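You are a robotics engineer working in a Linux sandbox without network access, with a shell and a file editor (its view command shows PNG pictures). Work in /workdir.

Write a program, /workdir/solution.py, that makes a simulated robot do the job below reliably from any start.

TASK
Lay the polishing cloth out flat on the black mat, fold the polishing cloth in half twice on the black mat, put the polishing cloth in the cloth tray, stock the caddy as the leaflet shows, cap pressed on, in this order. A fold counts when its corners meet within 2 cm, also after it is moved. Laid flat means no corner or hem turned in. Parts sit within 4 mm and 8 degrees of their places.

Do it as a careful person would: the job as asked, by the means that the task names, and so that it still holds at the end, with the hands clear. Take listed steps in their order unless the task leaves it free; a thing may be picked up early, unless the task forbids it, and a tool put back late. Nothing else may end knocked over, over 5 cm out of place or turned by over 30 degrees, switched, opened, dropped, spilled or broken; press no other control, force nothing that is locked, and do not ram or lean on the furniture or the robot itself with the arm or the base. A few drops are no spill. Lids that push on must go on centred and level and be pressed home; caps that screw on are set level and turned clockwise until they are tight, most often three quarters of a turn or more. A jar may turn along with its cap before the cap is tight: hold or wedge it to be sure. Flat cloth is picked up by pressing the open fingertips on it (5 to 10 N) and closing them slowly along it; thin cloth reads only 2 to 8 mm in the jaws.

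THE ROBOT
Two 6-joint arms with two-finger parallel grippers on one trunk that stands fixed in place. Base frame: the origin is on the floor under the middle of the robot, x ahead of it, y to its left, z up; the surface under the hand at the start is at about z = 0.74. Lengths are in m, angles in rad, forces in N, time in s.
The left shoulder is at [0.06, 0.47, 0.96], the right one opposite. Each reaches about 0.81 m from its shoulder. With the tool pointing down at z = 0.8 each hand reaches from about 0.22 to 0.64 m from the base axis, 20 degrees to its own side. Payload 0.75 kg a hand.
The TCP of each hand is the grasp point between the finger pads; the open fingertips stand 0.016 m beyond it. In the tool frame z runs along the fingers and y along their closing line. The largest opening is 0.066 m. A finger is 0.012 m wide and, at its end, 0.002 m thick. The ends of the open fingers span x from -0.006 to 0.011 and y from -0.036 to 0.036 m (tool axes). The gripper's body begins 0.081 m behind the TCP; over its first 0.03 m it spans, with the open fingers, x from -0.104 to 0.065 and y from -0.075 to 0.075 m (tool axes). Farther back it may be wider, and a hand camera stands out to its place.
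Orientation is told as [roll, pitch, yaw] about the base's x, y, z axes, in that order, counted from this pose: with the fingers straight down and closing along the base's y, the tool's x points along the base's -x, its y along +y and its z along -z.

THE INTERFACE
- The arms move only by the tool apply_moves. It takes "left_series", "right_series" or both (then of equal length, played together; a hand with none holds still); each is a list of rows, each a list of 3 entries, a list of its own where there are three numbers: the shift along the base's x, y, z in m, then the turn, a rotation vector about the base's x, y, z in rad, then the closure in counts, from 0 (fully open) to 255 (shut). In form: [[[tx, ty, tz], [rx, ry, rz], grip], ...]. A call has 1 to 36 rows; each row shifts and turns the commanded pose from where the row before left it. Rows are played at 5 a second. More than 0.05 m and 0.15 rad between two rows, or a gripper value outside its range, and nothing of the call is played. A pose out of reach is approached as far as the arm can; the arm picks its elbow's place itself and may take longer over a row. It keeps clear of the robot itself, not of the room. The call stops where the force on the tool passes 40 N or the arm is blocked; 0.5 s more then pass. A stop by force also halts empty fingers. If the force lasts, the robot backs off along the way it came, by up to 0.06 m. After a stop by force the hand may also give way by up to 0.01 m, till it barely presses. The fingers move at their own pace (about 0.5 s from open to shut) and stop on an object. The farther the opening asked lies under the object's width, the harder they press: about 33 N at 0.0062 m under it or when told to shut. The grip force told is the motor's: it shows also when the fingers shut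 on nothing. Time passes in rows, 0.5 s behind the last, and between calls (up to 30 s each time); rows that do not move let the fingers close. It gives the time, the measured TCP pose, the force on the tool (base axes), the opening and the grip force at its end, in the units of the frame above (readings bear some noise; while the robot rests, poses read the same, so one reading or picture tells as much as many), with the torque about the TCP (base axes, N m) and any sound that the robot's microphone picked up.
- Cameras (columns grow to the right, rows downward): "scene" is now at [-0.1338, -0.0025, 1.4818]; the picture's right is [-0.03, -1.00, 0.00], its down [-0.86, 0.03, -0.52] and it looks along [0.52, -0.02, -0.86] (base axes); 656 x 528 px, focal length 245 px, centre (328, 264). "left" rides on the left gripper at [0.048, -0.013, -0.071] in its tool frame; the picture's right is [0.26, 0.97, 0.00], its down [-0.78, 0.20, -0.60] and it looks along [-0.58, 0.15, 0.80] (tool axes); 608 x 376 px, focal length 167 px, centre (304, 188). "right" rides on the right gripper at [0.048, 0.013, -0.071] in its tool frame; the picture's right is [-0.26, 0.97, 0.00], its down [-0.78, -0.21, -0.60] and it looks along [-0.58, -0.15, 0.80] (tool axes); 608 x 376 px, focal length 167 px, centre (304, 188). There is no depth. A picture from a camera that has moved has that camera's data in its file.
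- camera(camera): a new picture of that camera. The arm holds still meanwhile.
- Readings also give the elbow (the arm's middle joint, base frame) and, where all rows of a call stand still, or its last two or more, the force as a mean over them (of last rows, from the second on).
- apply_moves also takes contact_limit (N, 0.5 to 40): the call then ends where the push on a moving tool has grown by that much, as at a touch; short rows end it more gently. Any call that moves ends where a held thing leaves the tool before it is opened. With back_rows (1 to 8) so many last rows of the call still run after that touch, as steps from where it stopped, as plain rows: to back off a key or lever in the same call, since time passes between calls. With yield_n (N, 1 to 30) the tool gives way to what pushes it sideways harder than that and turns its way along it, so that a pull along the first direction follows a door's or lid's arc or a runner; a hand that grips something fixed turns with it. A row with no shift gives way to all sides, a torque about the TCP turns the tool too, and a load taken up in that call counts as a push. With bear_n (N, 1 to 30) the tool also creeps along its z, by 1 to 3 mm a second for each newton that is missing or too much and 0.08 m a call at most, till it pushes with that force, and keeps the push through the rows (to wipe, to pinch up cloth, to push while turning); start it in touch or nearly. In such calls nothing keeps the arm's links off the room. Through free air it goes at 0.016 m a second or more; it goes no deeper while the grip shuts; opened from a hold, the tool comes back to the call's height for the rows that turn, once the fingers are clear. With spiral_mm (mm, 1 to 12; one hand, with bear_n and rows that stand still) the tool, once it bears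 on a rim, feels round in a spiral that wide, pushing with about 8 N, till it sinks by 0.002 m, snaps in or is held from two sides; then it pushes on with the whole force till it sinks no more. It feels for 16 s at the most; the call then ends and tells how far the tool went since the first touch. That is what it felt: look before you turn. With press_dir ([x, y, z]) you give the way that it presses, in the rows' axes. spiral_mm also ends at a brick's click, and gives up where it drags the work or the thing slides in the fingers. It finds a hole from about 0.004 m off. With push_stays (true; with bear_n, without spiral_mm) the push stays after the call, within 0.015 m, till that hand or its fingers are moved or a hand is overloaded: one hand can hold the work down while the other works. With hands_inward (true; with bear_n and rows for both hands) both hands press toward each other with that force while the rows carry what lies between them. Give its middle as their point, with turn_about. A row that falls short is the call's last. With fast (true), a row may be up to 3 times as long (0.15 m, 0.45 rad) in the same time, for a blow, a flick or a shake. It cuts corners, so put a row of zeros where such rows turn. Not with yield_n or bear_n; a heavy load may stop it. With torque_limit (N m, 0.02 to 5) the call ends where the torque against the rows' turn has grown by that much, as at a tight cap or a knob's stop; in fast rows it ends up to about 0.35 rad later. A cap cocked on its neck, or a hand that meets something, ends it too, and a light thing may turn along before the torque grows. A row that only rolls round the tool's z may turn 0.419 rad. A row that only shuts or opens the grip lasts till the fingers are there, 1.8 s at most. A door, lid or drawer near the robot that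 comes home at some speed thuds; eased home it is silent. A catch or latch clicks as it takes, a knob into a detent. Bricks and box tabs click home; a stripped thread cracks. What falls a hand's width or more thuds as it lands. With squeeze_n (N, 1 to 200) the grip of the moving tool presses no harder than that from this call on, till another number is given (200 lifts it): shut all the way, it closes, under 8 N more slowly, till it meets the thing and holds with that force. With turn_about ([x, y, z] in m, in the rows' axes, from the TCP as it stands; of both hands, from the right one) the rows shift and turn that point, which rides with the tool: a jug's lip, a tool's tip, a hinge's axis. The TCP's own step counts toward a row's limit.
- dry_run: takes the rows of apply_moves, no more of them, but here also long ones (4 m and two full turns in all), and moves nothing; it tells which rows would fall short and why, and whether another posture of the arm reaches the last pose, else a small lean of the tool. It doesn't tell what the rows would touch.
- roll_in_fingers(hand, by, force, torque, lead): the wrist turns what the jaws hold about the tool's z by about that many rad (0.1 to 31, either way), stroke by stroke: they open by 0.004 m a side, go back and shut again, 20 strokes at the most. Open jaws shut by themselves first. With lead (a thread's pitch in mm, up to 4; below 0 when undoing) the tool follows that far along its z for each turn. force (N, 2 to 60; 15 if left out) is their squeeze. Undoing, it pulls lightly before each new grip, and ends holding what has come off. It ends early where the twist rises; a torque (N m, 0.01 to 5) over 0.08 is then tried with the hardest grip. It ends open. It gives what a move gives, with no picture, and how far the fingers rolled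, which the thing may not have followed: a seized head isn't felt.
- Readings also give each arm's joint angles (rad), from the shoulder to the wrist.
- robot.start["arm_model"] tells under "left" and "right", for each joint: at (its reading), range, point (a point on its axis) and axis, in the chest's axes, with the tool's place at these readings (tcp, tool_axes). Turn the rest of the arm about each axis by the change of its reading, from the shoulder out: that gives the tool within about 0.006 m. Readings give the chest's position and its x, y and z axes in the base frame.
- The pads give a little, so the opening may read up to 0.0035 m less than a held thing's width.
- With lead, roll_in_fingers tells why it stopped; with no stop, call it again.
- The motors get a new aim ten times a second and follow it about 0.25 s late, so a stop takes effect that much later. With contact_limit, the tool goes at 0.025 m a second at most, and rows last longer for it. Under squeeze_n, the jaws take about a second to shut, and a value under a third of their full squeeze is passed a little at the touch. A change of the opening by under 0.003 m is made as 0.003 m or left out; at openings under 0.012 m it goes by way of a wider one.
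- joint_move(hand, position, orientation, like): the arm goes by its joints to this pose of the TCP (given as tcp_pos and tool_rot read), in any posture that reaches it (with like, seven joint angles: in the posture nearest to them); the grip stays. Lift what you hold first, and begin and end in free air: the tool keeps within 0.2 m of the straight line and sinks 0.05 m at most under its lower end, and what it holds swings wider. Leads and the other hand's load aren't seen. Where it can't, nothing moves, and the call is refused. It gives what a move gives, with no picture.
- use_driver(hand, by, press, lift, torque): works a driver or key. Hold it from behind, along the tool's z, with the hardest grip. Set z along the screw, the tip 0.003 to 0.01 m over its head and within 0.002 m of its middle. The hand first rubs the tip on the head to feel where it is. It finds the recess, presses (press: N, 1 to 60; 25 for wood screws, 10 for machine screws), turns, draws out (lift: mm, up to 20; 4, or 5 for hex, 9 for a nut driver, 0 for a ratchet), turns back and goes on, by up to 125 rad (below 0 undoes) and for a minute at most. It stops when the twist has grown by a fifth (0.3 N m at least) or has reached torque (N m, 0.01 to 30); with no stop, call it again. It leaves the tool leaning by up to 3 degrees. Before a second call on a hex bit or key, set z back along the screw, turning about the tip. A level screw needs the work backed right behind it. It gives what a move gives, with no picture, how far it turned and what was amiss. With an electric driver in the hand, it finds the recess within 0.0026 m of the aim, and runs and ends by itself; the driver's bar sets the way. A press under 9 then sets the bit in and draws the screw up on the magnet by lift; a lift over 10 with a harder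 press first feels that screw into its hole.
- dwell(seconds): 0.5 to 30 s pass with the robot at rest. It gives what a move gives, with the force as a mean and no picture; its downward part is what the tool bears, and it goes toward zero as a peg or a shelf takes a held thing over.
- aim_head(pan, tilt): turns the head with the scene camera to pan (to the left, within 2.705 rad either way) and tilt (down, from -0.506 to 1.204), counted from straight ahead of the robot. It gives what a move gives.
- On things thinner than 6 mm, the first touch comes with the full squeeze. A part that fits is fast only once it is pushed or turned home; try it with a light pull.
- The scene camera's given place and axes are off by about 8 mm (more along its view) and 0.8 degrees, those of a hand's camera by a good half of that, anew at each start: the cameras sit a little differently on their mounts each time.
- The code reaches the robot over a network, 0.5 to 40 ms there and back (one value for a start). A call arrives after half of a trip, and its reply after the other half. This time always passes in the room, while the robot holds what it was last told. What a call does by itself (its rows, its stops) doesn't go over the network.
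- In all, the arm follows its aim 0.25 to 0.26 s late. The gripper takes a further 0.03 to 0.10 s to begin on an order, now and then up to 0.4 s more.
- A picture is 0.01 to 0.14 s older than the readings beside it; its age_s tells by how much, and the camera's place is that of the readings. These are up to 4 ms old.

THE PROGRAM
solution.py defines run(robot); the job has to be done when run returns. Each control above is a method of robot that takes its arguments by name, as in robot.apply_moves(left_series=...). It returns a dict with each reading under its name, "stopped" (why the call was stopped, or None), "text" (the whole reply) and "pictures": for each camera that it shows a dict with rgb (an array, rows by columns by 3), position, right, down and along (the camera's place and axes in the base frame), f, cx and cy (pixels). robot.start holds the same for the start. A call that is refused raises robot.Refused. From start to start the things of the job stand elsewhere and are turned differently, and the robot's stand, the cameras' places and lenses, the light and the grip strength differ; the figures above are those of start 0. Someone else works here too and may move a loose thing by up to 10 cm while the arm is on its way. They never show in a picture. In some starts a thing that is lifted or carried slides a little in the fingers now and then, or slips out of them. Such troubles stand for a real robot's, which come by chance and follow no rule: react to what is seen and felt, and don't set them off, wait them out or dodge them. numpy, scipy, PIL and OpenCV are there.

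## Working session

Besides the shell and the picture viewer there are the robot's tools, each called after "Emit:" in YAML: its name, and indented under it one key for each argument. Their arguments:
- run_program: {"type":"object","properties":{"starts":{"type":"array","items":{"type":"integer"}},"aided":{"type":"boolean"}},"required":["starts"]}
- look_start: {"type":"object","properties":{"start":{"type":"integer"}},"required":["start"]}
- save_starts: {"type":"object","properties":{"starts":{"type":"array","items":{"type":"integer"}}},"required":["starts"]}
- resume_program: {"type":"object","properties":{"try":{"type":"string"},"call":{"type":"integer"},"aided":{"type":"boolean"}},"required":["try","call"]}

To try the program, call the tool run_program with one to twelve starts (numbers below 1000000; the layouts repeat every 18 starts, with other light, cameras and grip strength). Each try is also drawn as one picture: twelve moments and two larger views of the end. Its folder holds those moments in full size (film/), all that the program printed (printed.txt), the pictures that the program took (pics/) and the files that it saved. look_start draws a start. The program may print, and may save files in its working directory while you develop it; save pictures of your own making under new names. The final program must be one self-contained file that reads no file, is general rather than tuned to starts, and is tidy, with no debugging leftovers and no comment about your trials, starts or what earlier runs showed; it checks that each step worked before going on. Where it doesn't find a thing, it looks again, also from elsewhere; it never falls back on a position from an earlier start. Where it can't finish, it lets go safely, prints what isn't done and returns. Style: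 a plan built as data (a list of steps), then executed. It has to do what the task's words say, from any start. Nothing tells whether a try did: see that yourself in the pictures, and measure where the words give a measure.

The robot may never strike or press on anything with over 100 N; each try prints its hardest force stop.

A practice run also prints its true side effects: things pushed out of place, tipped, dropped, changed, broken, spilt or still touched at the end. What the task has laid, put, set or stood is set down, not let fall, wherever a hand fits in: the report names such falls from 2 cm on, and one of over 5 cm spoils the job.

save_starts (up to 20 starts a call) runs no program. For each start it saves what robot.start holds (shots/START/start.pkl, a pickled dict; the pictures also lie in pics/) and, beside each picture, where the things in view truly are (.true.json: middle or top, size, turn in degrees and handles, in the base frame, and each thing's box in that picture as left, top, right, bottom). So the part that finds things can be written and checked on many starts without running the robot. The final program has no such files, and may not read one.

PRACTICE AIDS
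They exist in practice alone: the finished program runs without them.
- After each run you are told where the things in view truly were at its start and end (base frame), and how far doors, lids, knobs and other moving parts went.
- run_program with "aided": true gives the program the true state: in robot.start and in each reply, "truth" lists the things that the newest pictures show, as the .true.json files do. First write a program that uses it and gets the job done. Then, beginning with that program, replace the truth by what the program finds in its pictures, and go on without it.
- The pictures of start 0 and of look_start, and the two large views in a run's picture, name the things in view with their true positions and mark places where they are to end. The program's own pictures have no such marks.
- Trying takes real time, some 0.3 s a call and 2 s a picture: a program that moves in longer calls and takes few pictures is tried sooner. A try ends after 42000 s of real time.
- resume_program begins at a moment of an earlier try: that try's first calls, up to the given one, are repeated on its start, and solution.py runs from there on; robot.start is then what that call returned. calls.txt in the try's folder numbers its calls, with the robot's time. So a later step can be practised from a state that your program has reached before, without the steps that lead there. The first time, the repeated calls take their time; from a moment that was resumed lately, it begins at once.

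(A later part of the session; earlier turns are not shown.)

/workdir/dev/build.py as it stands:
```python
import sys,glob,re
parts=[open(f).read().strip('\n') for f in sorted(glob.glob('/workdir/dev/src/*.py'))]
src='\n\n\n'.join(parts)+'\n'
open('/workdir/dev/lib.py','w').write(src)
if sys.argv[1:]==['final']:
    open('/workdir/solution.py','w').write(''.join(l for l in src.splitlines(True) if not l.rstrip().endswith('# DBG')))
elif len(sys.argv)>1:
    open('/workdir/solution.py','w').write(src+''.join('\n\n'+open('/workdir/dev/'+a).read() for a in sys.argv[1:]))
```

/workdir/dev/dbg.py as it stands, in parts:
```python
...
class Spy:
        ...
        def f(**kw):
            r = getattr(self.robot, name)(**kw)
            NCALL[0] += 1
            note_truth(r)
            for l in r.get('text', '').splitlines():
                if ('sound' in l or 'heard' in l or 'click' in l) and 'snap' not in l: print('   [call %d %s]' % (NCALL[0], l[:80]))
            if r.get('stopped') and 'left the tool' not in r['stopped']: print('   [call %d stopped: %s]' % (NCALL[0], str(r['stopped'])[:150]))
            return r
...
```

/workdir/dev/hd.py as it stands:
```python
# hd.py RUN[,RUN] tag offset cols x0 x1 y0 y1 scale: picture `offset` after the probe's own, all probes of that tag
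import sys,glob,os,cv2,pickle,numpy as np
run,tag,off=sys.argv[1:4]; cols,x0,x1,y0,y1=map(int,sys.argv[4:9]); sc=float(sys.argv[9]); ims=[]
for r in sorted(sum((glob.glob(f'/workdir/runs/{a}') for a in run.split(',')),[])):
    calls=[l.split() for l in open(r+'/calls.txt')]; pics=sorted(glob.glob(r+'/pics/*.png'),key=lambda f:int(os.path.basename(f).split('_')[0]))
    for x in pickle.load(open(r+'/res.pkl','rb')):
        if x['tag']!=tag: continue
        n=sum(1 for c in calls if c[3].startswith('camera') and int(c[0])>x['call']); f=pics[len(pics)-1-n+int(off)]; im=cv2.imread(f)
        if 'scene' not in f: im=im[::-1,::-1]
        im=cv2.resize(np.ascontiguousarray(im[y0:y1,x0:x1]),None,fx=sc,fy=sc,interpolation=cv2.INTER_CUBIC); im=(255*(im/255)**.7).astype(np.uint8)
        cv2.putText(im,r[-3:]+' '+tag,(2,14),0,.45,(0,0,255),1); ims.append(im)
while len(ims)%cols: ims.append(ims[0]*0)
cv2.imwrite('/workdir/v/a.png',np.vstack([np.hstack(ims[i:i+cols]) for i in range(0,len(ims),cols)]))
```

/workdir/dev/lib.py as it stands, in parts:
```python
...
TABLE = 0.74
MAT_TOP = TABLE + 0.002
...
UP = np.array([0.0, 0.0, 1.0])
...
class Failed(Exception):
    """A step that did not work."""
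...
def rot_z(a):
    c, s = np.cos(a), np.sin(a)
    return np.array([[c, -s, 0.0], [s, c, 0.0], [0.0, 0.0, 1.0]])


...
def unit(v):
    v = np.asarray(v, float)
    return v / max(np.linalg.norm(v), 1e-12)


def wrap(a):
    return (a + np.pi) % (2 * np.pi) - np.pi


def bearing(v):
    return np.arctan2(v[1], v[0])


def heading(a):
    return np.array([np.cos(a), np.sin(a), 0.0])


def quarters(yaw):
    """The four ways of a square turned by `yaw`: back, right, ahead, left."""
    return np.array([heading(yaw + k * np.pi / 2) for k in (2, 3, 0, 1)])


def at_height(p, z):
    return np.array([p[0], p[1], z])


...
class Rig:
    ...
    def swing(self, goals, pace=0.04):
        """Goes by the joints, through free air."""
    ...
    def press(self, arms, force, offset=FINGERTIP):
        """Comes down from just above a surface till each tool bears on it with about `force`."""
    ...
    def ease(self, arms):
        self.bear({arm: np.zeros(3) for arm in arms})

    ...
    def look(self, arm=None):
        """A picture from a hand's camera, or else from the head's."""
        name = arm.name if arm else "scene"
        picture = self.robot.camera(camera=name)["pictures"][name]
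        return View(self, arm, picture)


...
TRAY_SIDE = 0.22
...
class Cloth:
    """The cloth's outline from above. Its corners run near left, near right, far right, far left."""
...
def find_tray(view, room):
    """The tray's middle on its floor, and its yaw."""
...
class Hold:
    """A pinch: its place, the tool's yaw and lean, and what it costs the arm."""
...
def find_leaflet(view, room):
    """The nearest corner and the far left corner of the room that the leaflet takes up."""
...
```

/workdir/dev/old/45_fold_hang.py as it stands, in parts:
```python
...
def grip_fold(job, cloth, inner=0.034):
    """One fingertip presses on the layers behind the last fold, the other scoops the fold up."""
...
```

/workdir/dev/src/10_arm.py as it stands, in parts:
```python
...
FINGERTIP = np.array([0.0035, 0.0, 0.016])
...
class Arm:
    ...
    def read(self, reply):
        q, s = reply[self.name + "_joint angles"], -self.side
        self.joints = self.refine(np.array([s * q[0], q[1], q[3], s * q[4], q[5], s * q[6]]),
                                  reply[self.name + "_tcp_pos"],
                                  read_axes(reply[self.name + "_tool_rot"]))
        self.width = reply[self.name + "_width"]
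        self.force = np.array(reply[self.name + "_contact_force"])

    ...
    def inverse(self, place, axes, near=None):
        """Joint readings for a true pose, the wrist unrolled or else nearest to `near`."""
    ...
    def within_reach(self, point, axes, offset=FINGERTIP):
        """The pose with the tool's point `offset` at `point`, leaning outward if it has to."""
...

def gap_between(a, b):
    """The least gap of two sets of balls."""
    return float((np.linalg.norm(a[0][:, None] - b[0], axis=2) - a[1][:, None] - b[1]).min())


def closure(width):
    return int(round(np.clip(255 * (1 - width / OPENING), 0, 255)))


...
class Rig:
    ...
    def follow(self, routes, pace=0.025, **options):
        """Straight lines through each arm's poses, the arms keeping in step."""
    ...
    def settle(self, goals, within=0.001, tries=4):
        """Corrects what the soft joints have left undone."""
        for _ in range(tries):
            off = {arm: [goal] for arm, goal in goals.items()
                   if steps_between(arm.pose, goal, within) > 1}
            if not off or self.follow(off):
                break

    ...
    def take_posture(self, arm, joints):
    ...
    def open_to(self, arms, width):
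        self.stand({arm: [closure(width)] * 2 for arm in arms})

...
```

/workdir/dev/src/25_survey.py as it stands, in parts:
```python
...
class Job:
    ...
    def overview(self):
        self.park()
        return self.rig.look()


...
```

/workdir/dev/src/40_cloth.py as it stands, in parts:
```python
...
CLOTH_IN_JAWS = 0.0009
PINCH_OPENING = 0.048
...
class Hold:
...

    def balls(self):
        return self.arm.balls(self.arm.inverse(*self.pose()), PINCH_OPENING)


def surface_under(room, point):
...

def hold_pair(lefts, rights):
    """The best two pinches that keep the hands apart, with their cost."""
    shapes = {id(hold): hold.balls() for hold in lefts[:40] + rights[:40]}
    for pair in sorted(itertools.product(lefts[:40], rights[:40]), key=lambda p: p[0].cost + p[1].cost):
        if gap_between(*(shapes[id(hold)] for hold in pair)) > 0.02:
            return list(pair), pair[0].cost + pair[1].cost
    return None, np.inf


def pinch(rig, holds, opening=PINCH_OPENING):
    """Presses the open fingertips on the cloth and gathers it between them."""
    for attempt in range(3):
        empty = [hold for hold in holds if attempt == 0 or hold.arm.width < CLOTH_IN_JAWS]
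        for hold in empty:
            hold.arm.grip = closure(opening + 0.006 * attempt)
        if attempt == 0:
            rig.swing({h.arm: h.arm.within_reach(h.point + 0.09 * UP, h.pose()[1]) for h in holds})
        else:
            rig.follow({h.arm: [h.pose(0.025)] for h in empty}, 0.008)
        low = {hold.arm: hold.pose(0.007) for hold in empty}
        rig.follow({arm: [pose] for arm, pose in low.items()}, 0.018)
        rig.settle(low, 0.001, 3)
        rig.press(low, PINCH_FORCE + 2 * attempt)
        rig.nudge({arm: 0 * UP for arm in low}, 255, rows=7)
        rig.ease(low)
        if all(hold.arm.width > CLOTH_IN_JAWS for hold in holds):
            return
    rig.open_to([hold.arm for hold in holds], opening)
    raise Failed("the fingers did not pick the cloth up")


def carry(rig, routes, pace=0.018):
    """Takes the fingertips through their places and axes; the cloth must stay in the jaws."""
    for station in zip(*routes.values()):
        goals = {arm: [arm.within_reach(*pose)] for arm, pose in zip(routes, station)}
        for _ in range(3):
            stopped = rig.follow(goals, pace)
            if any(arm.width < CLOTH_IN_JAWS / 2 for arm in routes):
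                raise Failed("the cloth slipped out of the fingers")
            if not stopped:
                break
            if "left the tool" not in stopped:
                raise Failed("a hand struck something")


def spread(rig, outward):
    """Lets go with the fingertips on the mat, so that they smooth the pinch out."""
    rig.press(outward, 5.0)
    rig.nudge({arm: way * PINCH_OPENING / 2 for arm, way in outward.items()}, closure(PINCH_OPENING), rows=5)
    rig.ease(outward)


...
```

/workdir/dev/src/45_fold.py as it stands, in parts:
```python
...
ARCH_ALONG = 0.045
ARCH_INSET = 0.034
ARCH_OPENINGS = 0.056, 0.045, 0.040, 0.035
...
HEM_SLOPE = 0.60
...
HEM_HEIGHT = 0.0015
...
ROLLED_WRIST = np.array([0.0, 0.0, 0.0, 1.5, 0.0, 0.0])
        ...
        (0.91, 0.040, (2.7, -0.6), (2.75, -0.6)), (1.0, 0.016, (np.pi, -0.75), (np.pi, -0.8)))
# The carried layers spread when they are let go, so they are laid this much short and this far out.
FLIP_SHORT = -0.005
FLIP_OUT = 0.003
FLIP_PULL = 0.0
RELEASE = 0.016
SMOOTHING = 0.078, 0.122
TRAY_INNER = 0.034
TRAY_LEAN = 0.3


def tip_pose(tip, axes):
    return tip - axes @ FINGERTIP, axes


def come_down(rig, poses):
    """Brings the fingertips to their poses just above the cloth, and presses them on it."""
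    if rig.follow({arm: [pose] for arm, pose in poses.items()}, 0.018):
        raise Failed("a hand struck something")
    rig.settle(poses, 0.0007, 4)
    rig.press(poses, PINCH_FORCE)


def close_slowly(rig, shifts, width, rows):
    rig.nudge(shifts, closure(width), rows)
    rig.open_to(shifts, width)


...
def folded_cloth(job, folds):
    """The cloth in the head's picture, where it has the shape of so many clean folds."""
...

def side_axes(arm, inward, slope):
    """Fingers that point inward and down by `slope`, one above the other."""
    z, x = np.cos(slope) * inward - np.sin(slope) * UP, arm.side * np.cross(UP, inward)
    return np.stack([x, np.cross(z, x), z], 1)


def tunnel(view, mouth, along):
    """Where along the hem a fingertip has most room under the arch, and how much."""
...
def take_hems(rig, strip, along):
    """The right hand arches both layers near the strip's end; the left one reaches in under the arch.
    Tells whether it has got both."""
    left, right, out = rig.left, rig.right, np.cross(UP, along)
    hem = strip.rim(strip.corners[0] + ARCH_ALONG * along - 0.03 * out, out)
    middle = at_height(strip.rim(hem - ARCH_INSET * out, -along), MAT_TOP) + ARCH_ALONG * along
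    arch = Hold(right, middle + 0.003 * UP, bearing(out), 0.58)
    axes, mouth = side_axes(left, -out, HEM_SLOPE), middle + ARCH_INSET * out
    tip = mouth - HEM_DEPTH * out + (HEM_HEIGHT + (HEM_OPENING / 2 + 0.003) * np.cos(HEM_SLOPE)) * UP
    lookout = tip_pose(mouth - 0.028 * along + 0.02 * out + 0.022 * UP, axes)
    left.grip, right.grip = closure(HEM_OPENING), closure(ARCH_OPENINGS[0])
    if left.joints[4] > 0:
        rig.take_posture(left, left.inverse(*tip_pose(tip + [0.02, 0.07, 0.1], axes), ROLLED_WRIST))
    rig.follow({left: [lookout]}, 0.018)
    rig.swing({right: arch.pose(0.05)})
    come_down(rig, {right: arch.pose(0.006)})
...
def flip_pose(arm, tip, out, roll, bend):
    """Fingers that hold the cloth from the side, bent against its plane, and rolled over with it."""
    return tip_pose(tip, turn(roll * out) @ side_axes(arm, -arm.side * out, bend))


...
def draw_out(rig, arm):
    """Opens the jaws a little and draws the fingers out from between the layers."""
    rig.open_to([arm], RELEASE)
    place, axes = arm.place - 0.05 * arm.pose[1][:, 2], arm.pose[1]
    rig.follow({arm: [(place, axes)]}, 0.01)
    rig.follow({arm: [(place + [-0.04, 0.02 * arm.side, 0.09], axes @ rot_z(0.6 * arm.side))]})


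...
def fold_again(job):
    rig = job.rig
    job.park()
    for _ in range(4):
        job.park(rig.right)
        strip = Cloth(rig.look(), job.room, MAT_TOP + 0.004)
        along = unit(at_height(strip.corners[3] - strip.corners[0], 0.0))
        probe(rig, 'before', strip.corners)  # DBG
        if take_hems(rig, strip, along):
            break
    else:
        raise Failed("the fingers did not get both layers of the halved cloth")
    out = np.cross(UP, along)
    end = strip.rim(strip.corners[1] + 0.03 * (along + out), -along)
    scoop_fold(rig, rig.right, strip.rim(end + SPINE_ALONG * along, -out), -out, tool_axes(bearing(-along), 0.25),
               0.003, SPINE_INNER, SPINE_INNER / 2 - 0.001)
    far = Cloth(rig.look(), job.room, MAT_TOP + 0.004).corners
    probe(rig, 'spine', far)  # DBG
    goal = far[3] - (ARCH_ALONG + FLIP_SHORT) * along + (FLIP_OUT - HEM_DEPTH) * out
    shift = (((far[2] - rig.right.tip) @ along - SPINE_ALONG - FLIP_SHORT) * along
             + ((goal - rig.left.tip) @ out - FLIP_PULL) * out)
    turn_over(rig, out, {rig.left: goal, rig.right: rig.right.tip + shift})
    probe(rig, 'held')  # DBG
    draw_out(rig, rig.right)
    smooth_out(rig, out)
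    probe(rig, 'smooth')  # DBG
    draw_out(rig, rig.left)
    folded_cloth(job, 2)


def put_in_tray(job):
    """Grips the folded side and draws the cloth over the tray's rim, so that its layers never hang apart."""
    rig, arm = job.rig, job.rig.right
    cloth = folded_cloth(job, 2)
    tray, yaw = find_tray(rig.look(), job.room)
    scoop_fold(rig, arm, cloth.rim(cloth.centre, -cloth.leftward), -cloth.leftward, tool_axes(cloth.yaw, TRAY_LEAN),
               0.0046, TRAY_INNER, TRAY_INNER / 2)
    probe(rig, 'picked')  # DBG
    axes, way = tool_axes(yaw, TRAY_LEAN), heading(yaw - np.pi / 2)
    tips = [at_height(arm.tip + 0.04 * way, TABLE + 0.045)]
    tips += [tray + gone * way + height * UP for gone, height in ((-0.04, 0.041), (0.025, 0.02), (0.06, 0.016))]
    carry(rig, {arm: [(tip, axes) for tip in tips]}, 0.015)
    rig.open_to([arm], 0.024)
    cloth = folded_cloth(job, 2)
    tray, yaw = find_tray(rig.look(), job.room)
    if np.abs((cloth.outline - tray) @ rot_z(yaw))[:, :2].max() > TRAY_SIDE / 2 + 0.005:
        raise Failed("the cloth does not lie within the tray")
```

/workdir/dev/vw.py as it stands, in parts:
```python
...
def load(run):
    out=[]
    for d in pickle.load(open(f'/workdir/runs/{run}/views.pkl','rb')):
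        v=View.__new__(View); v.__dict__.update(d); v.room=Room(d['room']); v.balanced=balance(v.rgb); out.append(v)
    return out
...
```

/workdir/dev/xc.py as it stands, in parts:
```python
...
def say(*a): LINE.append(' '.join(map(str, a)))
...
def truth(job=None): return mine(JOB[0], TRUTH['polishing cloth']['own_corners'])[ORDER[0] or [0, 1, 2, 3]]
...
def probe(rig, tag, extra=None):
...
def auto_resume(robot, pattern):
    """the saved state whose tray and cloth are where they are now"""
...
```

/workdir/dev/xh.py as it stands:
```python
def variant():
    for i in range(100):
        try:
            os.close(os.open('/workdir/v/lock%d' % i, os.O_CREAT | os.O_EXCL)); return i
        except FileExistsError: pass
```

View /workdir/v/a.png

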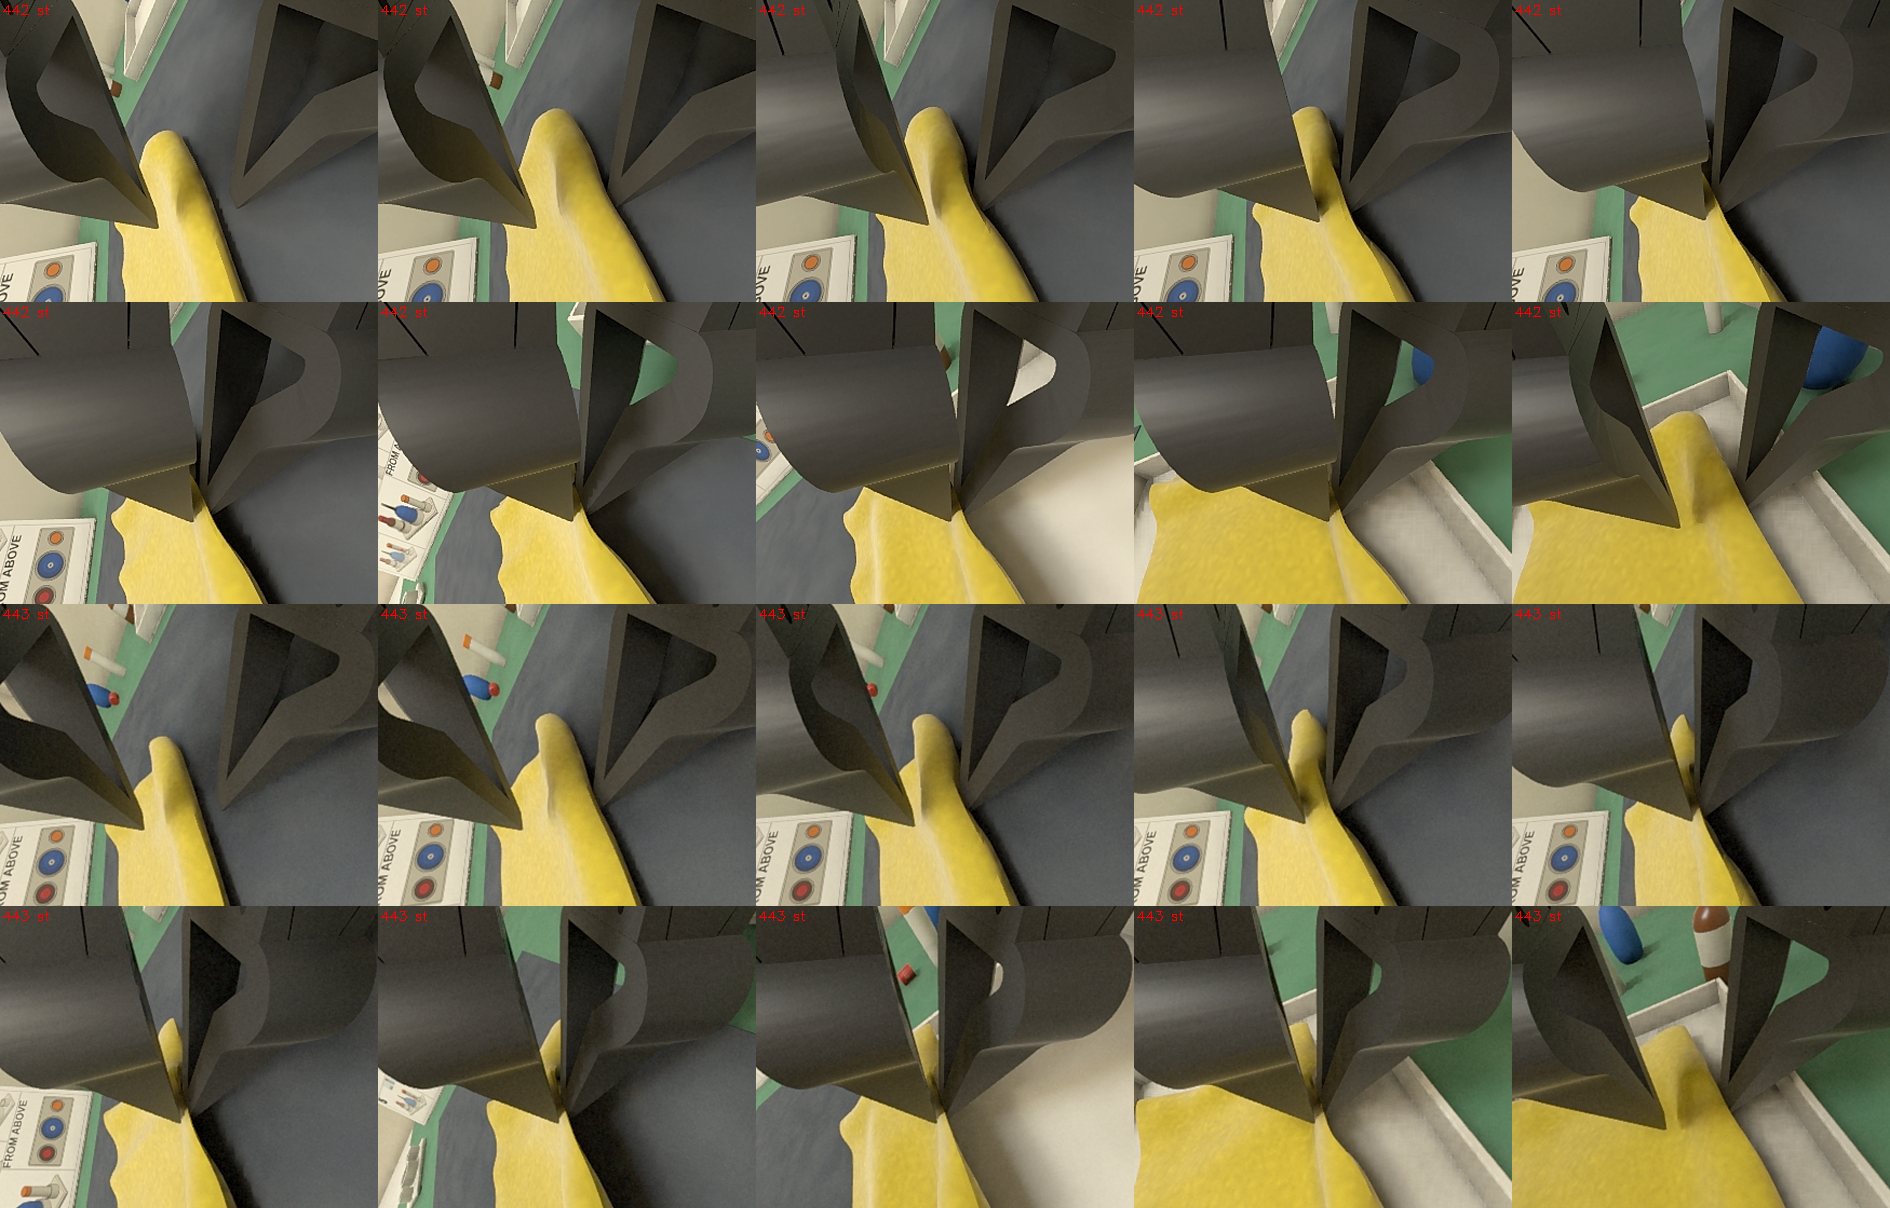

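```bash
cd /workdir
python3 - <<'E'
p='/workdir/dev/src/45_fold.py'; s=open(p).read()
i=s.index('def put_in_tray')
s=s[:i]+'''def grip_fold(rig, nose, inward, slope):
    """The right hand takes a round fold by its faces, with its lower finger under the bulge."""
    arm, axes = rig.right, side_axes(1, inward, slope)
    lower = nose - axes @ (FINGERTIP - [0.0, FOLD_OPENING / 2 + 0.002, 0.0])
    arm.grip = closure(FOLD_OPENING)
    above = arm.inverse(lower - 0.03 * inward + 0.1 * UP, axes)
    if above is None:
        raise Failed("the folded cloth is out of reach")
    rig.take_posture(arm, above if above[4] < 0 else flipped(above))
    for depth, height in ((-0.014, 0.004), (0.006, 0.001)):
        pose = lower + depth * inward + height * UP, axes
        if rig.follow({arm: [pose]}, 0.012):
            raise Failed("a hand struck something")
        rig.settle({arm: pose}, 0.001, 3)
    for width in (0.026, 0.013, 0.0):
        close_slowly(rig, {arm: 0 * UP}, width, 3)
    if arm.width < CLOTH_IN_JAWS:
        raise Failed("the fingers did not pick the fold up")


def tow_route(start, way, tray, yaw):
    """Places, headings and slopes of the fingertips that swing the cloth round behind them and over the rim."""
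    onward, last = heading(yaw - np.pi / 2), yaw + np.pi / 2
    rim = tray - TRAY_SIDE / 2 * onward
    bend = np.array([min(rim[0], start[0]) - 0.09 * np.cos(way), start[1] + 0.3 * (rim[1] - start[1]), 0.0])
    route = [(at_height((1 - s) ** 2 * start + 2 * s * (1 - s) * bend + s ** 2 * rim, TABLE + height),
              way + turned * (last - way), slope) for s, turned, height, slope in TOW_ROUND]
    route += [(at_height(tray + gone * onward, TABLE + height), last, slope) for gone, height, slope in TOW_IN]
    return [station for station in route[:-1] if (station[0] - start) @ onward > 0] + route[-1:]


def put_in_tray(job):
    """Tows the cloth by its last fold, so that its layers lie on each other all the way."""
    rig, arm = job.rig, job.rig.right
    cloth = folded_cloth(job, 2)
    tray, yaw = job.find_tray()
    inward = max(quarters(cloth.yaw), key=lambda n: n @ heading(job.fold_heading))
    across = np.cross(UP, inward)
    ends = [cloth.rim(cloth.centre + aside * across, -inward) for aside in (-0.035, 0.035)]
    way = bearing(np.cross(ends[1] - ends[0], UP))
    nose = at_height(cloth.rim(cloth.centre, -inward), MAT_TOP)
    near_tray = np.abs((nose - 0.1 * inward - tray) @ rot_z(yaw))[:2].max() < TRAY_SIDE / 2 + 0.04
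    grip_fold(rig, nose, heading(way), 1.0 if near_tray else HEM_SLOPE)
    probe(rig, 'picked')  # DBG
    for tip, job.fold_heading, slope in tow_route(arm.tip, way, tray, yaw):
        convey(rig, {arm: tip_pose(tip, side_axes(1, heading(job.fold_heading), slope))}, 0.015)
    rig.open_to([arm], 0.03)
    rig.follow({arm: [(arm.place - back * arm.pose[1][:, 2], arm.pose[1]) for back in (0.04, 0.12)]}, 0.015)
    cloth = folded_cloth(job, 2)
    tray, yaw = job.find_tray()
    if np.abs((cloth.outline - tray) @ rot_z(yaw))[:, :2].max() > TRAY_SIDE / 2 + 0.005:
        raise Failed("the cloth does not lie within the tray")
'''
s=s.replace('''def side_axes(arm, inward, slope):
    """Fingers that point inward and down by `slope`, one above the other."""
    z, x = np.cos(slope) * inward - np.sin(slope) * UP, arm.side * np.cross(UP, inward)''','''def side_axes(side, inward, slope):
    """Fingers that point inward and down by `slope`, one above the other, the camera to their left
    (`side` 1) or to their right (-1)."""
    z, x = np.cos(slope) * inward - np.sin(slope) * UP, side * np.cross(UP, inward)''')
s=s.replace('side_axes(left, -out','side_axes(1, -out').replace('side_axes(arm, -arm.side','side_axes(arm.side, -arm.side')
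s=s.replace('''TRAY_INNER = 0.034
TRAY_LEAN = 0.3
''','''FOLD_OPENING = 0.04
# Share of the way to the tray's rim, share of the turn, height and slope of the fingertips that tow the cloth.
TOW_ROUND = ((0.2, 0.2, 0.02, 0.6), (0.45, 0.5, 0.02, 0.7), (0.7, 0.8, 0.032, 0.75), (1.0, 1.0, 0.045, 0.85))
# Way past the tray's middle, height and slope.
TOW_IN = ((-0.04, 0.045, 1.0), (0.025, 0.026, 1.2), (0.06, 0.02, 1.3))
''')
s=s.replace('''# The carried layers spread when they are let go, so they are laid this much short and this far out.
FLIP_SHORT = -0.005
FLIP_OUT = 0.003
FLIP_PULL = 0.0
''','''# The fold's bulge takes up cloth, so the carried end is laid this far beyond the lying one.
FLIP_BEYOND = 0.005
FLIP_OUT = 0.0
''')
s=s.replace('(ARCH_ALONG + FLIP_SHORT)','(ARCH_ALONG - FLIP_BEYOND)').replace('SPINE_ALONG - FLIP_SHORT','SPINE_ALONG + FLIP_BEYOND').replace('((goal - rig.left.tip) @ out - FLIP_PULL) * out','(goal - rig.left.tip) @ out * out')
s=s.replace('''    draw_out(rig, rig.left)
    folded_cloth(job, 2)''','''    draw_out(rig, rig.left)
    folded_cloth(job, 2)
    job.fold_heading = bearing(along)''')
open(p,'w').write(s)
p='/workdir/dev/src/40_cloth.py'; s=open(p).read()
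i,j=s.index('def carry('),s.index('def spread(')
s=s[:i]+'''def convey(rig, goals, pace):
    """Takes the hands to their poses; the cloth must stay in the jaws."""
    for _ in range(3):
        stopped = rig.follow({arm: [pose] for arm, pose in goals.items()}, pace)
        if any(arm.width < CLOTH_IN_JAWS / 2 for arm in goals):
            raise Failed("the cloth slipped out of the fingers")
        if not stopped:
            break
        if "left the tool" not in stopped:
            raise Failed("a hand struck something")


def carry(rig, routes, pace=0.018):
    """Takes the fingertips through their places and axes, leaning where the reach asks for it."""
    for station in zip(*routes.values()):
        convey(rig, {arm: arm.within_reach(*pose) for arm, pose in zip(routes, station)}, pace)


'''+s[j:]
i,j=s.index('def hold_pair('),s.index('def pinch(')
s=s[:i]+s[j:]
s=s.replace('''
    def balls(self):
        return self.arm.balls(self.arm.inverse(*self.pose()), PINCH_OPENING)
''','')
open(p,'w').write(s)
p='/workdir/dev/src/10_arm.py'; s=open(p).read()
s=s.replace('''def gap_between(a, b):''','''def flipped(joints):
    """The same pose with the wrist rolled half round and bent the other way."""
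    return np.r_[joints[:3], wrap(joints[3] + np.pi), -joints[4], wrap(joints[5] + np.pi)]


def gap_between(a, b):''')
open(p,'w').write(s)
E
cat dev/src/25_survey.py; grep -n "find_tray\|\.balls()" dev/src/*.py
```

```text
# ---------------------------------------------------------------- the job's state

CLEAR_HEIGHT = TABLE + 0.15
# For the left hand, mirrored for the right: x, y, z, yaw from outward, lean, spin.
SURVEY_POSES = (
    (0.36, 0.16, 0.98, -0.1, -0.25, 0.0),
    (0.33, 0.15, 0.93, -0.2, 0.35, 1.0),
    (0.44, 0.13, 0.93, 0.5, 0.10, 2.1),
    (0.53, 0.17, 0.95, -0.7, 0.30, 0.6),
    (0.55, 0.30, 0.94, 0.1, 0.00, -0.9),
    (0.47, 0.20, 0.92, -0.1, 0.45, -2.1),
    (0.38, 0.33, 0.95, -0.8, 0.20, -0.3),
    (0.30, 0.22, 0.96, 0.6, 0.15, -0.7),
)


class Job:
    """The rig and what is known of the room and the things."""

    def __init__(self, robot):
        self.rig = Rig(robot)
        self.room = self.tray = self.caddy = self.leaflet = None
        self.parts, self.stocked = {}, []
        self.cap_pressed = False
        self.caddy_shift = np.zeros(3)

    def rest_pose(self, arm):
        return np.array([0.2, arm.side * 0.44, 1.03]), tool_axes(-arm.side * 0.2)

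    def off_wall(self, pose):
        """The pose, moved so far from the side wall that the hand can turn."""
        return np.maximum(pose[0], [-np.inf, self.room.right + 0.17, -np.inf]) if self.room else pose[0], pose[1]

    def lift(self, *arms):
        """Takes the fingertips straight up, above all that stands on the table, and away from the wall."""
        high = {arm: arm.within_reach(at_height(arm.tip, CLEAR_HEIGHT), arm.pose[1])
                for arm in arms if arm.tip[2] < CLEAR_HEIGHT - 0.018}
        if high:
            self.rig.follow({arm: [pose, self.off_wall(pose)] for arm, pose in high.items()}, 0.035)

    def approach(self, arm, pose):
        """Brings an empty hand over the table, and straight down to a pose."""
        above = at_height(pose[0], max(pose[0][2], CLEAR_HEIGHT + 0.01)), pose[1]
        self.park(*(other for other in self.rig.arms.values() if other is not arm))
        self.lift(arm)
        self.rig.swing({arm: self.off_wall(above)})
        if self.rig.follow({arm: [above, pose]}):
            raise Failed("a hand struck something")

    def look_from(self, arm, pose):
        self.approach(arm, pose)
        self.rig.call("dwell", seconds=0.5)
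        return self.rig.look(arm)

    def park(self, *arms):
        """Takes the hands out of the head's view of the table."""
        arms = arms or self.rig.arms.values()
        away = [arm for arm in arms if np.linalg.norm(arm.place - self.rest_pose(arm)[0]) > 0.04]
        if away:
            self.lift(*away)
            self.rig.swing({arm: self.rest_pose(arm) for arm in away})

    def overview(self):
        self.park()
        return self.rig.look()


def survey(job):
    """Calibrates cameras and arms on the edges of the mat and the table."""
    rig = job.rig
    rig.call("aim_head", pan=0.0, tilt=0.95)
    scene = job.overview()
    room = rough_room(scene)
    room, _ = adjust(rig, room, [scene], [table_outline(scene)], (10, 6, 4))
    taken = {arm: [] for arm in rig.arms.values()}
    for x, y, z, yaw, lean, spin in SURVEY_POSES:
        goals = {}
        for arm in taken:
            place = np.array([x, arm.side * y, z])
            axes = tool_axes(arm.outward(place) + arm.side * yaw, lean) @ rot_z(arm.side * spin)
            goals[arm] = place, axes
        rig.swing(goals)
        rig.call("dwell", seconds=0.5)
        for arm, views in taken.items():
            views.append(rig.look(arm))
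    views, outlines = [scene], [table_outline(scene)]
    for own in taken.values():
        hidden = finger_shadow(own)
        views += own
        outlines += [table_outline(view, hidden) for view in own]
    job.room, shares = adjust(rig, room, views, outlines, (30, 25, 20, 14, 10, 6, 4, 3, 2, 2, 1.5))
    if min(shares.values()) < 0.25:
        raise Failed("the pictures of the mat and the table do not agree")


dev/src/30_see.py:138:def find_tray(view, room):
dev/src/45_fold.py:333:    tray, yaw = job.find_tray()
dev/src/45_fold.py:347:    tray, yaw = job.find_tray()
dev/src/55_plan.py:80:        middles, radii = self.part.balls()
dev/src/60_stock.py:46:    job.tray, job.leaflet = find_tray(view, job.room), find_leaflet(view, job.room)
```

```bash
cd /workdir; python3 dev/hd.py '110_start445,110_start446,110_start447,110_start450' front 0 4 170 440 40 260 1.75; cp v/a.png v/b.png; python3 dev/hd.py '110_start445,110_start446,110_start447,110_start450' lifted -1 4 170 440 40 260 1.75; python3 -c "
import cv2,numpy as np; cv2.imwrite('v/a.png',np.vstack([cv2.imread('v/b.png'),cv2.imread('v/a.png')]))"
```

```text
(no output)
```

View /workdir/v/a.png

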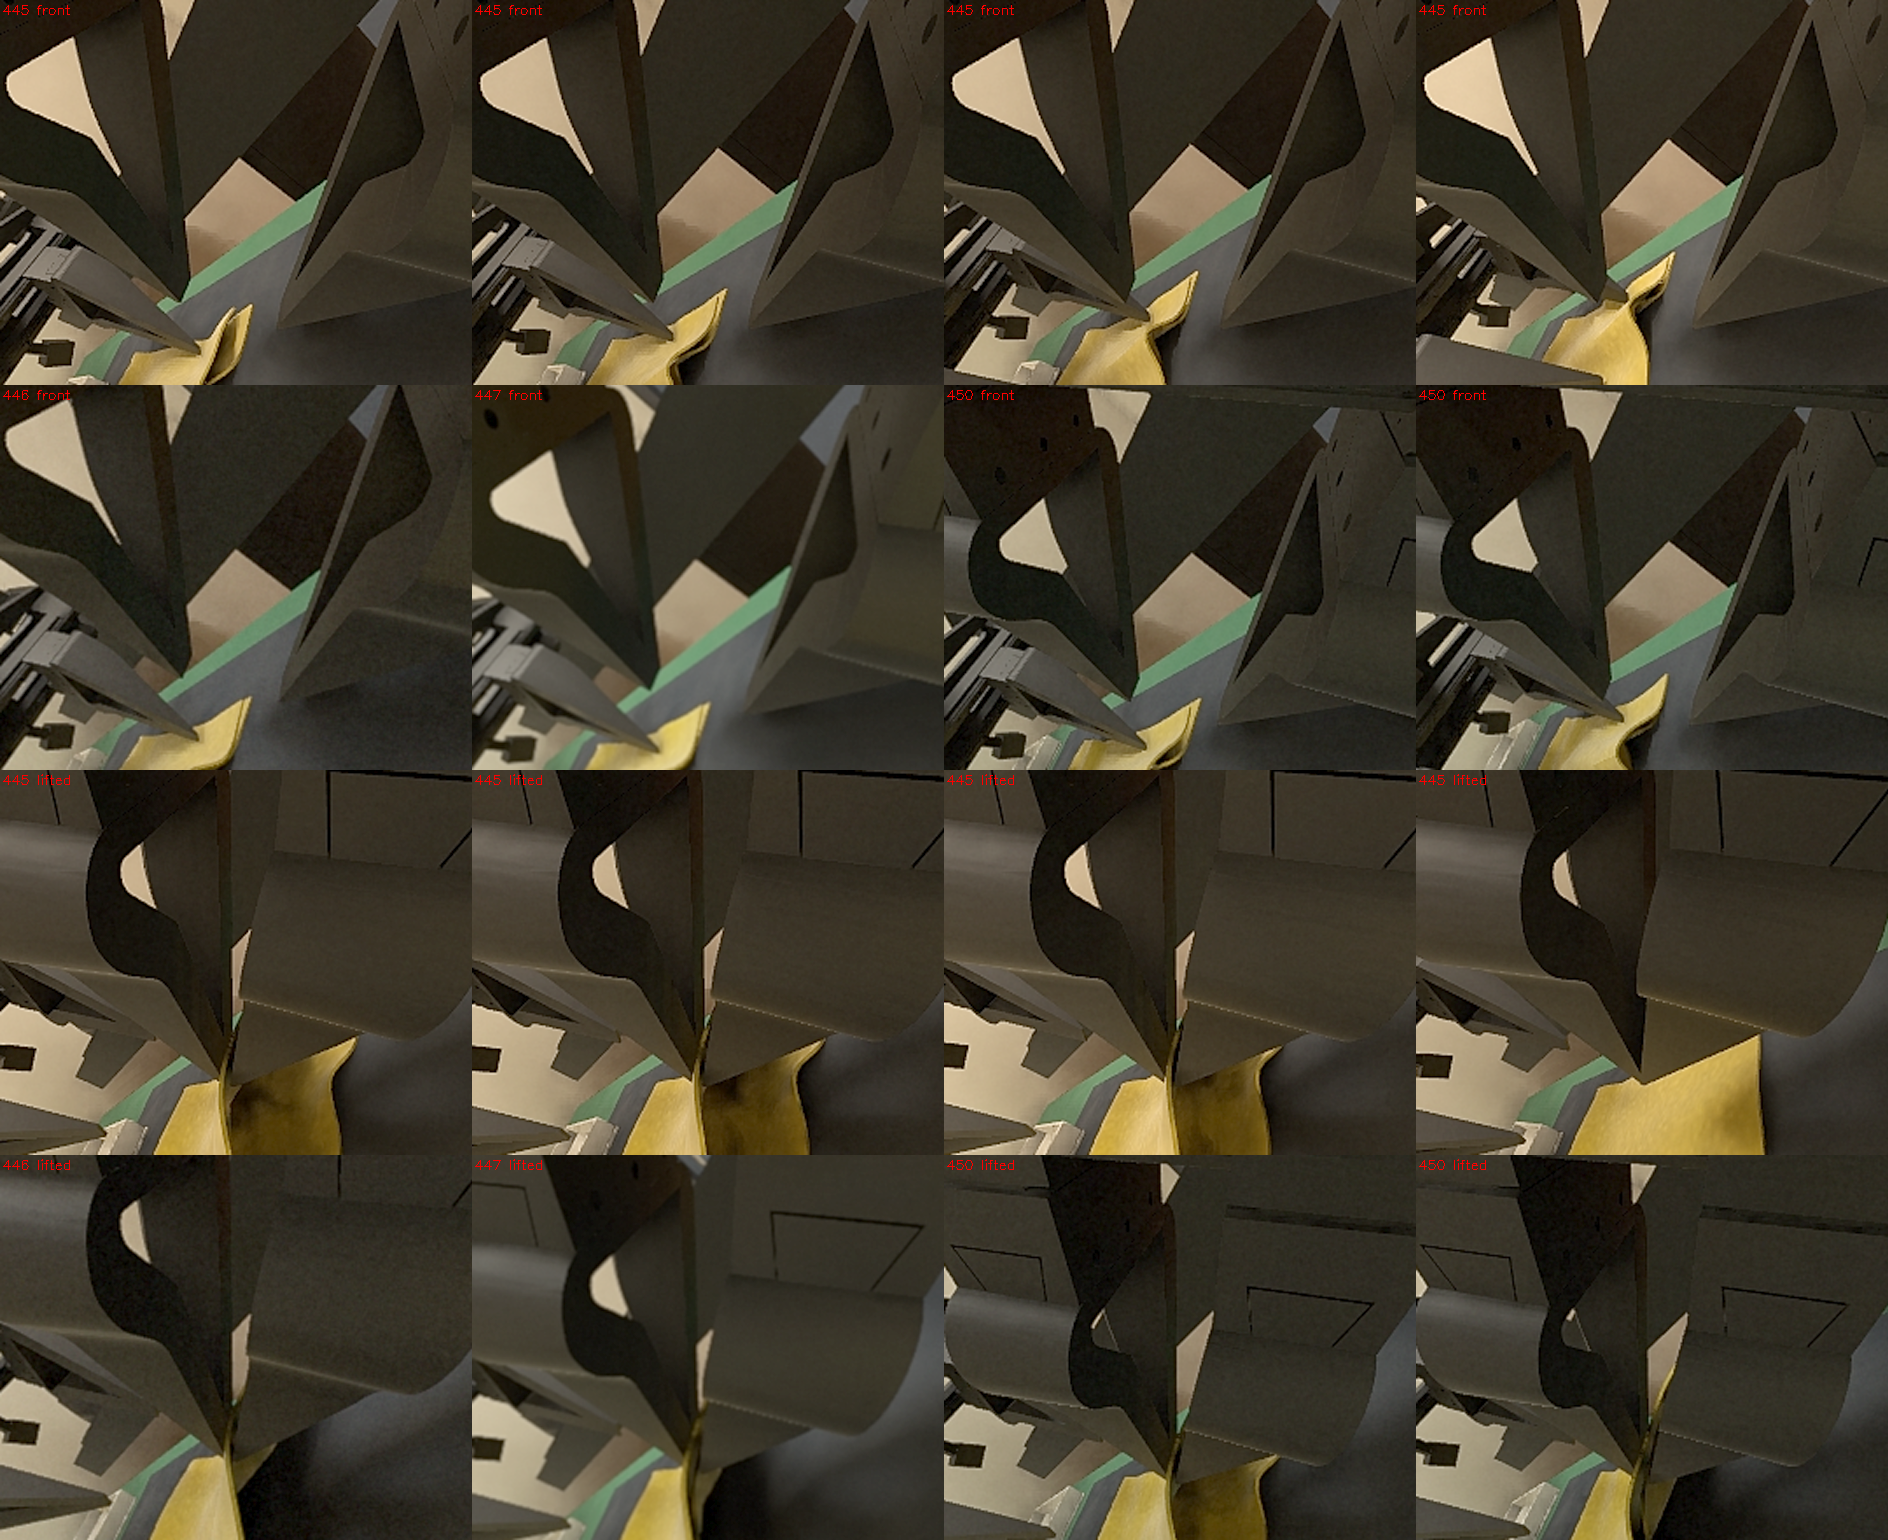

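```bash
cd /workdir; python3 - <<'E'
import pickle,glob,numpy as np
mm=lambda v:' '.join('%3d'%round(x*1e3) for x in v)
for r in sorted(glob.glob('/workdir/runs/110_*')):
    R=[x for x in pickle.load(open(r+'/res.pkl','rb')) if x['stage']=='f2']
    for x in R:
        if x['tag']=='before': b=x; o=r[-3:]+' c0 %s c3 %s seen-c3 %s'%(mm(x['c'][0][:2]),mm((x['c'][3]-x['c'][0])[:2]),mm((x['extra'][0]-x['c'][3])[:2]))
        if x['tag']=='front': f=x
        if x['tag']=='in': i=x
        if x['tag']=='lifted': print(o,'| arch moved c0',mm(f['c'][0]-b['c'][0]),'c3',mm(f['c'][3]-b['c'][3]),'| t',mm(f['extra'][:2]),'| Ltip-c0',mm(i['L']-f['c'][0]),'| lifted c0',mm(x['c'][0]-f['c'][0]),'c3',mm(x['c'][3]-f['c'][3]),'s%.1f w%.1f'%(x['extra'][0],x['w'][0]*1e3))
E
```

```text
442 c0 283  37 c3   4  -2 seen-c3  -5   0 | arch moved c0   5  -1   0 c3   3  -3   0 | t  -1   8 | Ltip-c0  42 -26  15 | lifted c0  -7  -9  35 c3  -9  -5  40 s0.0 w2.4
443 c0 290  39 c3   4  -2 seen-c3  -7   0 | arch moved c0   1  -3   0 c3  -2  -5   0 | t  -3   7 | Ltip-c0  41 -24  16 | lifted c0  -5  -6  35 c3  -5  -6  39 s0.0 w2.3
444 c0 275  36 c3   4  -2 seen-c3  -6   0 | arch moved c0   0  -3   0 c3  -1  -4   0 | t  -4   8 | Ltip-c0  43 -23  15 | lifted c0  -9  -6  34 c3  -9  -7  39 s0.0 w2.7
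445 c0 275  48 c3   4  -3 seen-c3  -6   0 | arch moved c0   0  -6   0 c3  -1  -8   4 | t  -2   9 | Ltip-c0  44 -23  17 | lifted c0  -6  -2   0 c3  -1  -2  25 s1.0 w1.8
445 c0 265  41 c3   5  -2 seen-c3  -6   2 | arch moved c0   3  -3   0 c3   2  -4   0 | t  -4   9 | Ltip-c0  43 -24  17 | lifted c0  -9  -1   0 c3  -7  -3  29 s1.0 w1.8
445 c0 257  39 c3   4  -3 seen-c3  -5   3 | arch moved c0   2  -5   0 c3   2  -6   0 | t  -4   8 | Ltip-c0  44 -20  16 | lifted c0 -10  -2   0 c3  -8  -1  28 s1.0 w1.8
445 c0 246  31 c3   5  -1 seen-c3  -7   0 | arch moved c0   1  -3   0 c3   0  -5   0 | t  -3   8 | Ltip-c0  50  34  23 | lifted c0 -11  -4   0 c3 -11  -3   0 s1.0 w0.0
446 c0 277  44 c3   2  -2 seen-c3  -3   1 | arch moved c0   6  -4   0 c3   6  -6   0 | t   2   7 | Ltip-c0  42 -26  16 | lifted c0  -6  -7  22 c3  -6  -4  25 s0.0 w2.1
447 c0 286  48 c3   4   0 seen-c3  -4   1 | arch moved c0   2  -4   0 c3  -1  -8   0 | t  -1   8 | Ltip-c0  41 -25  18 | lifted c0  -8  -6  35 c3  -6  -6  39 s0.0 w2.5
448 c0 282  40 c3   4  -1 seen-c3  -4   1 | arch moved c0   6  -3   0 c3   4  -4   0 | t   2   9 | Ltip-c0  42 -23  16 | lifted c0  -9  -6  37 c3  -6  -3  39 s0.0 w2.4
449 c0 281  44 c3   2   3 seen-c3  -3   0 | arch moved c0   2  -3  -1 c3   1  -4   0 | t   0  10 | Ltip-c0  41 -21  16 | lifted c0 -10  -6  24 c3  -5  -3  27 s0.0 w2.7
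450 c0 281  41 c3   6  -4 seen-c3  -8   2 | arch moved c0  -1  -4  -1 c3  -3  -5   0 | t  -5   8 | Ltip-c0  44 -26  16 | lifted c0  -8  -2   2 c3  -5  -1  29 s1.0 w1.8
450 c0 270  34 c3   8   1 seen-c3 -10  -3 | arch moved c0   1  -2   0 c3   2  -2   0 | t  -2  10 | Ltip-c0  44 -21  12 | lifted c0  -5 -12  38 c3  -7 -11  40 s0.0 w2.4
451 c0 286  40 c3   4   1 seen-c3  -6  -2 | arch moved c0   5   3   0 c3   3   2   1 | t   1   8 | Ltip-c0  39 -29  16 | lifted c0  -7  -7  32 c3  -5  -7  37 s0.0 w2.4
452 c0 281  45 c3  20   3 seen-c3 -21  -4 | arch moved c0   6  -5   2 c3  -3  -9  10 | t -11   4 | Ltip-c0  29 -20  11 | lifted c0  -9  -9  32 c3  -2  -3  35 s0.0 w2.2
455 c0 282  44 c3   3  -1 seen-c3  -4  -1 | arch moved c0   6  -2   0 c3   2  -5   0 | t   0   6 | Ltip-c0  42 -24  16 | lifted c0  -5  -6  35 c3  -3  -5  39 s0.0 w2.4
```

```bash
cd /workdir; python3 - <<'E'
p='/workdir/dev/src/25_survey.py'; s=open(p).read()
s=s.replace('''        self.caddy_shift = np.zeros(3)
''','''        self.caddy_shift = np.zeros(3)
        self.fold_heading = 0.0
''')
s=s.replace('''        return self.rig.look()

''','''        return self.rig.look()

    def find_tray(self, view):
        """Looks for the tray; where the cloth hides its outline, it is where it was last seen."""
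        try:
            self.tray = find_tray(view, self.room)
        except Failed:
            if self.tray is None:
                raise
        return self.tray

''',1)
open(p,'w').write(s)
p='/workdir/dev/src/45_fold.py'; s=open(p).read()
s=s.replace('job.find_tray()','job.find_tray(rig.look())')
open(p,'w').write(s)
p='/workdir/dev/src/60_stock.py'; s=open(p).read()
s=s.replace("    job.tray, job.leaflet = find_tray(view, job.room), find_leaflet(view, job.room)\n","    job.find_tray(view)\n    job.leaflet = find_leaflet(view, job.room)\n")
open(p,'w').write(s)
E
cat > dev/x52.py <<'E'
VARS = [dict(depth=0.028, slope=0.6, opening=0.032, arch=0.045, touch=False),
        dict(depth=0.034, slope=0.6, opening=0.032, arch=0.040, touch=True)]
def staged(rig, strip, along, depth, slope, opening, arch, touch):
    left, right, out = rig.left, rig.right, np.cross(UP, along)
    hem = strip.rim(strip.corners[0] + ARCH_ALONG * along - 0.03 * out, out)
    middle = at_height(strip.rim(hem - ARCH_INSET * out, -along), MAT_TOP) + ARCH_ALONG * along
    hold = Hold(right, middle + 0.003 * UP, bearing(out), 0.58)
    axes, mouth = side_axes(1, -out, slope), middle + ARCH_INSET * out
    tip = mouth - depth * out + (HEM_HEIGHT + (opening / 2 + 0.003) * np.cos(slope)) * UP
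    lookout = tip_pose(mouth - 0.028 * along + 0.02 * out + 0.022 * UP, axes)
    left.grip, right.grip = closure(opening), closure(ARCH_OPENINGS[0])
    if left.joints[4] > 0: rig.take_posture(left, left.inverse(*tip_pose(tip + [0.02, 0.07, 0.1], axes), ROLLED_WRIST))
    rig.follow({left: [lookout]}, 0.018)
    rig.swing({right: hold.pose(0.05)})
    come_down(rig, {right: hold.pose(0.006)})
    for o in (0.045, 0.040, 0.035):
        if o >= arch: close_slowly(rig, {right: 0 * UP}, o, 4)
    aside, room = tunnel(rig.look(left), mouth - 0.003 * out, along); probe(rig, 'front', (aside, room, mouth, along))
    tip = tip + aside * along
    outside = tip_pose(tip + (depth + 0.019) * out + 0.004 * UP, axes)
    rig.follow({left: [outside]}, 0.008)
    if touch:
        lower = FINGERTIP + [0, opening / 2 + 0.002, 0]
        lower = lower if (axes @ lower)[2] < (axes @ FINGERTIP)[2] else FINGERTIP - [0, opening / 2 + 0.002, 0]
        rig.settle({left: outside}, 0.001, 2); rig.press([left], 3.0, lower)
        dz = left.tip[2] - tip[2]; say('dz%.1f' % (dz * 1e3)); rig.ease([left]); tip = tip + (dz + 0.001) * UP
    for back in np.linspace(depth + 0.002, 0, 5):
        pose = tip_pose(tip + back * out, axes)
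        rig.follow({left: [pose]}, 0.008); rig.settle({left: pose}, 0.001, 2)
        rig.look(left); probe(rig, 'st')
    rig.ease([right]); rig.follow({right: [(right.place + 0.05 * UP - 0.04 * out, right.pose[1])]}, 0.015)
    rig.look(left); probe(rig, 'st')
    for width in (0.016, 0.007, 0.0):
        close_slowly(rig, {left: 0 * UP}, width, 3); rig.look(left); probe(rig, 'st')
    rig.follow({left: [tip_pose(tip + 0.02 * UP, axes)]}, 0.015); rig.look(left); probe(rig, 'st')
    c = truth(); say('z', mm(c[[0, 3], 2] - MAT_TOP), 'w%.1f' % (left.width * 1e3))
def main(robot):
    try:
        V = variant() % len(VARS); say('V%d' % V)
        job = auto_resume(robot, '110_*'); STAGE[0] = 'f2'; rig = job.rig
        strip = Cloth(job.overview(), job.room, MAT_TOP + 0.004)
        staged(rig, strip, unit(at_height(strip.corners[3] - strip.corners[0], 0.0)), **VARS[V])
    finally: print(' | '.join(LINE))
E
python3 dev/build.py dbg.py xh.py xc.py x52.py; rm -f v/lock*
```

```text
(no output)
```

Emit:
resume_program:
  try: "110_start445"
  call: 154
  aided: true

```text
start 445: the program ran to its end; ended at 272 s after 48 calls; force stops 0; side effects: lens cloth is still touched; picture: runs/122_start445/film.png
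truly, at the start (base frame, m): polishing cloth middle [0.355, 0.367, 0.74], its own corners [[0.24, 0.557, 0.741], [0.191, 0.264, 0.702], [0.462, 0.185, 0.742], [0.533, 0.479, 0.741]], 100% lying open; black mat top [0.455, -0.05, 0.742], turned -90.0 degrees; cloth tray top [0.408, -0.308, 0.745], turned 87.0 degrees; cleaning caddy middle [0.537, 0.284, 0.756], turned -101.0 degrees; dropper bottle middle [0.512, -0.464, 0.78], turned 158.0 degrees; dust blower middle [0.656, -0.552, 0.797], turned 6.0 degrees; swab tube middle [0.441, -0.505, 0.78], turned -87.0 degrees; dropper cap middle [0.684, -0.435, 0.75], turned 91.0 degrees; cloth tray middle [0.408, -0.308, 0.753], turned 87.0 degrees
truly, at the end (base frame, m): polishing cloth middle [0.427, -0.025, 0.748], its own corners [[0.274, 0.035, 0.775], [0.567, 0.055, 0.743], [0.571, 0.052, 0.746], [0.277, 0.034, 0.782]], 50% lying open; black mat top [0.455, -0.05, 0.742], turned -90.0 degrees; cloth tray top [0.408, -0.308, 0.745], turned 87.0 degrees; cleaning caddy middle [0.581, 0.274, 0.756], turned -102.0 degrees; dropper bottle middle [0.512, -0.464, 0.78], turned 158.0 degrees; dust blower middle [0.656, -0.552, 0.797], turned 6.0 degrees; swab tube middle [0.441, -0.505, 0.78], turned -87.0 degrees; dropper cap middle [0.684, -0.435, 0.75], turned 91.0 degrees; cloth tray middle [0.408, -0.308, 0.753], turned 87.0 degrees
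V0 | t-1/8 | z [33, 40] w2.5
```

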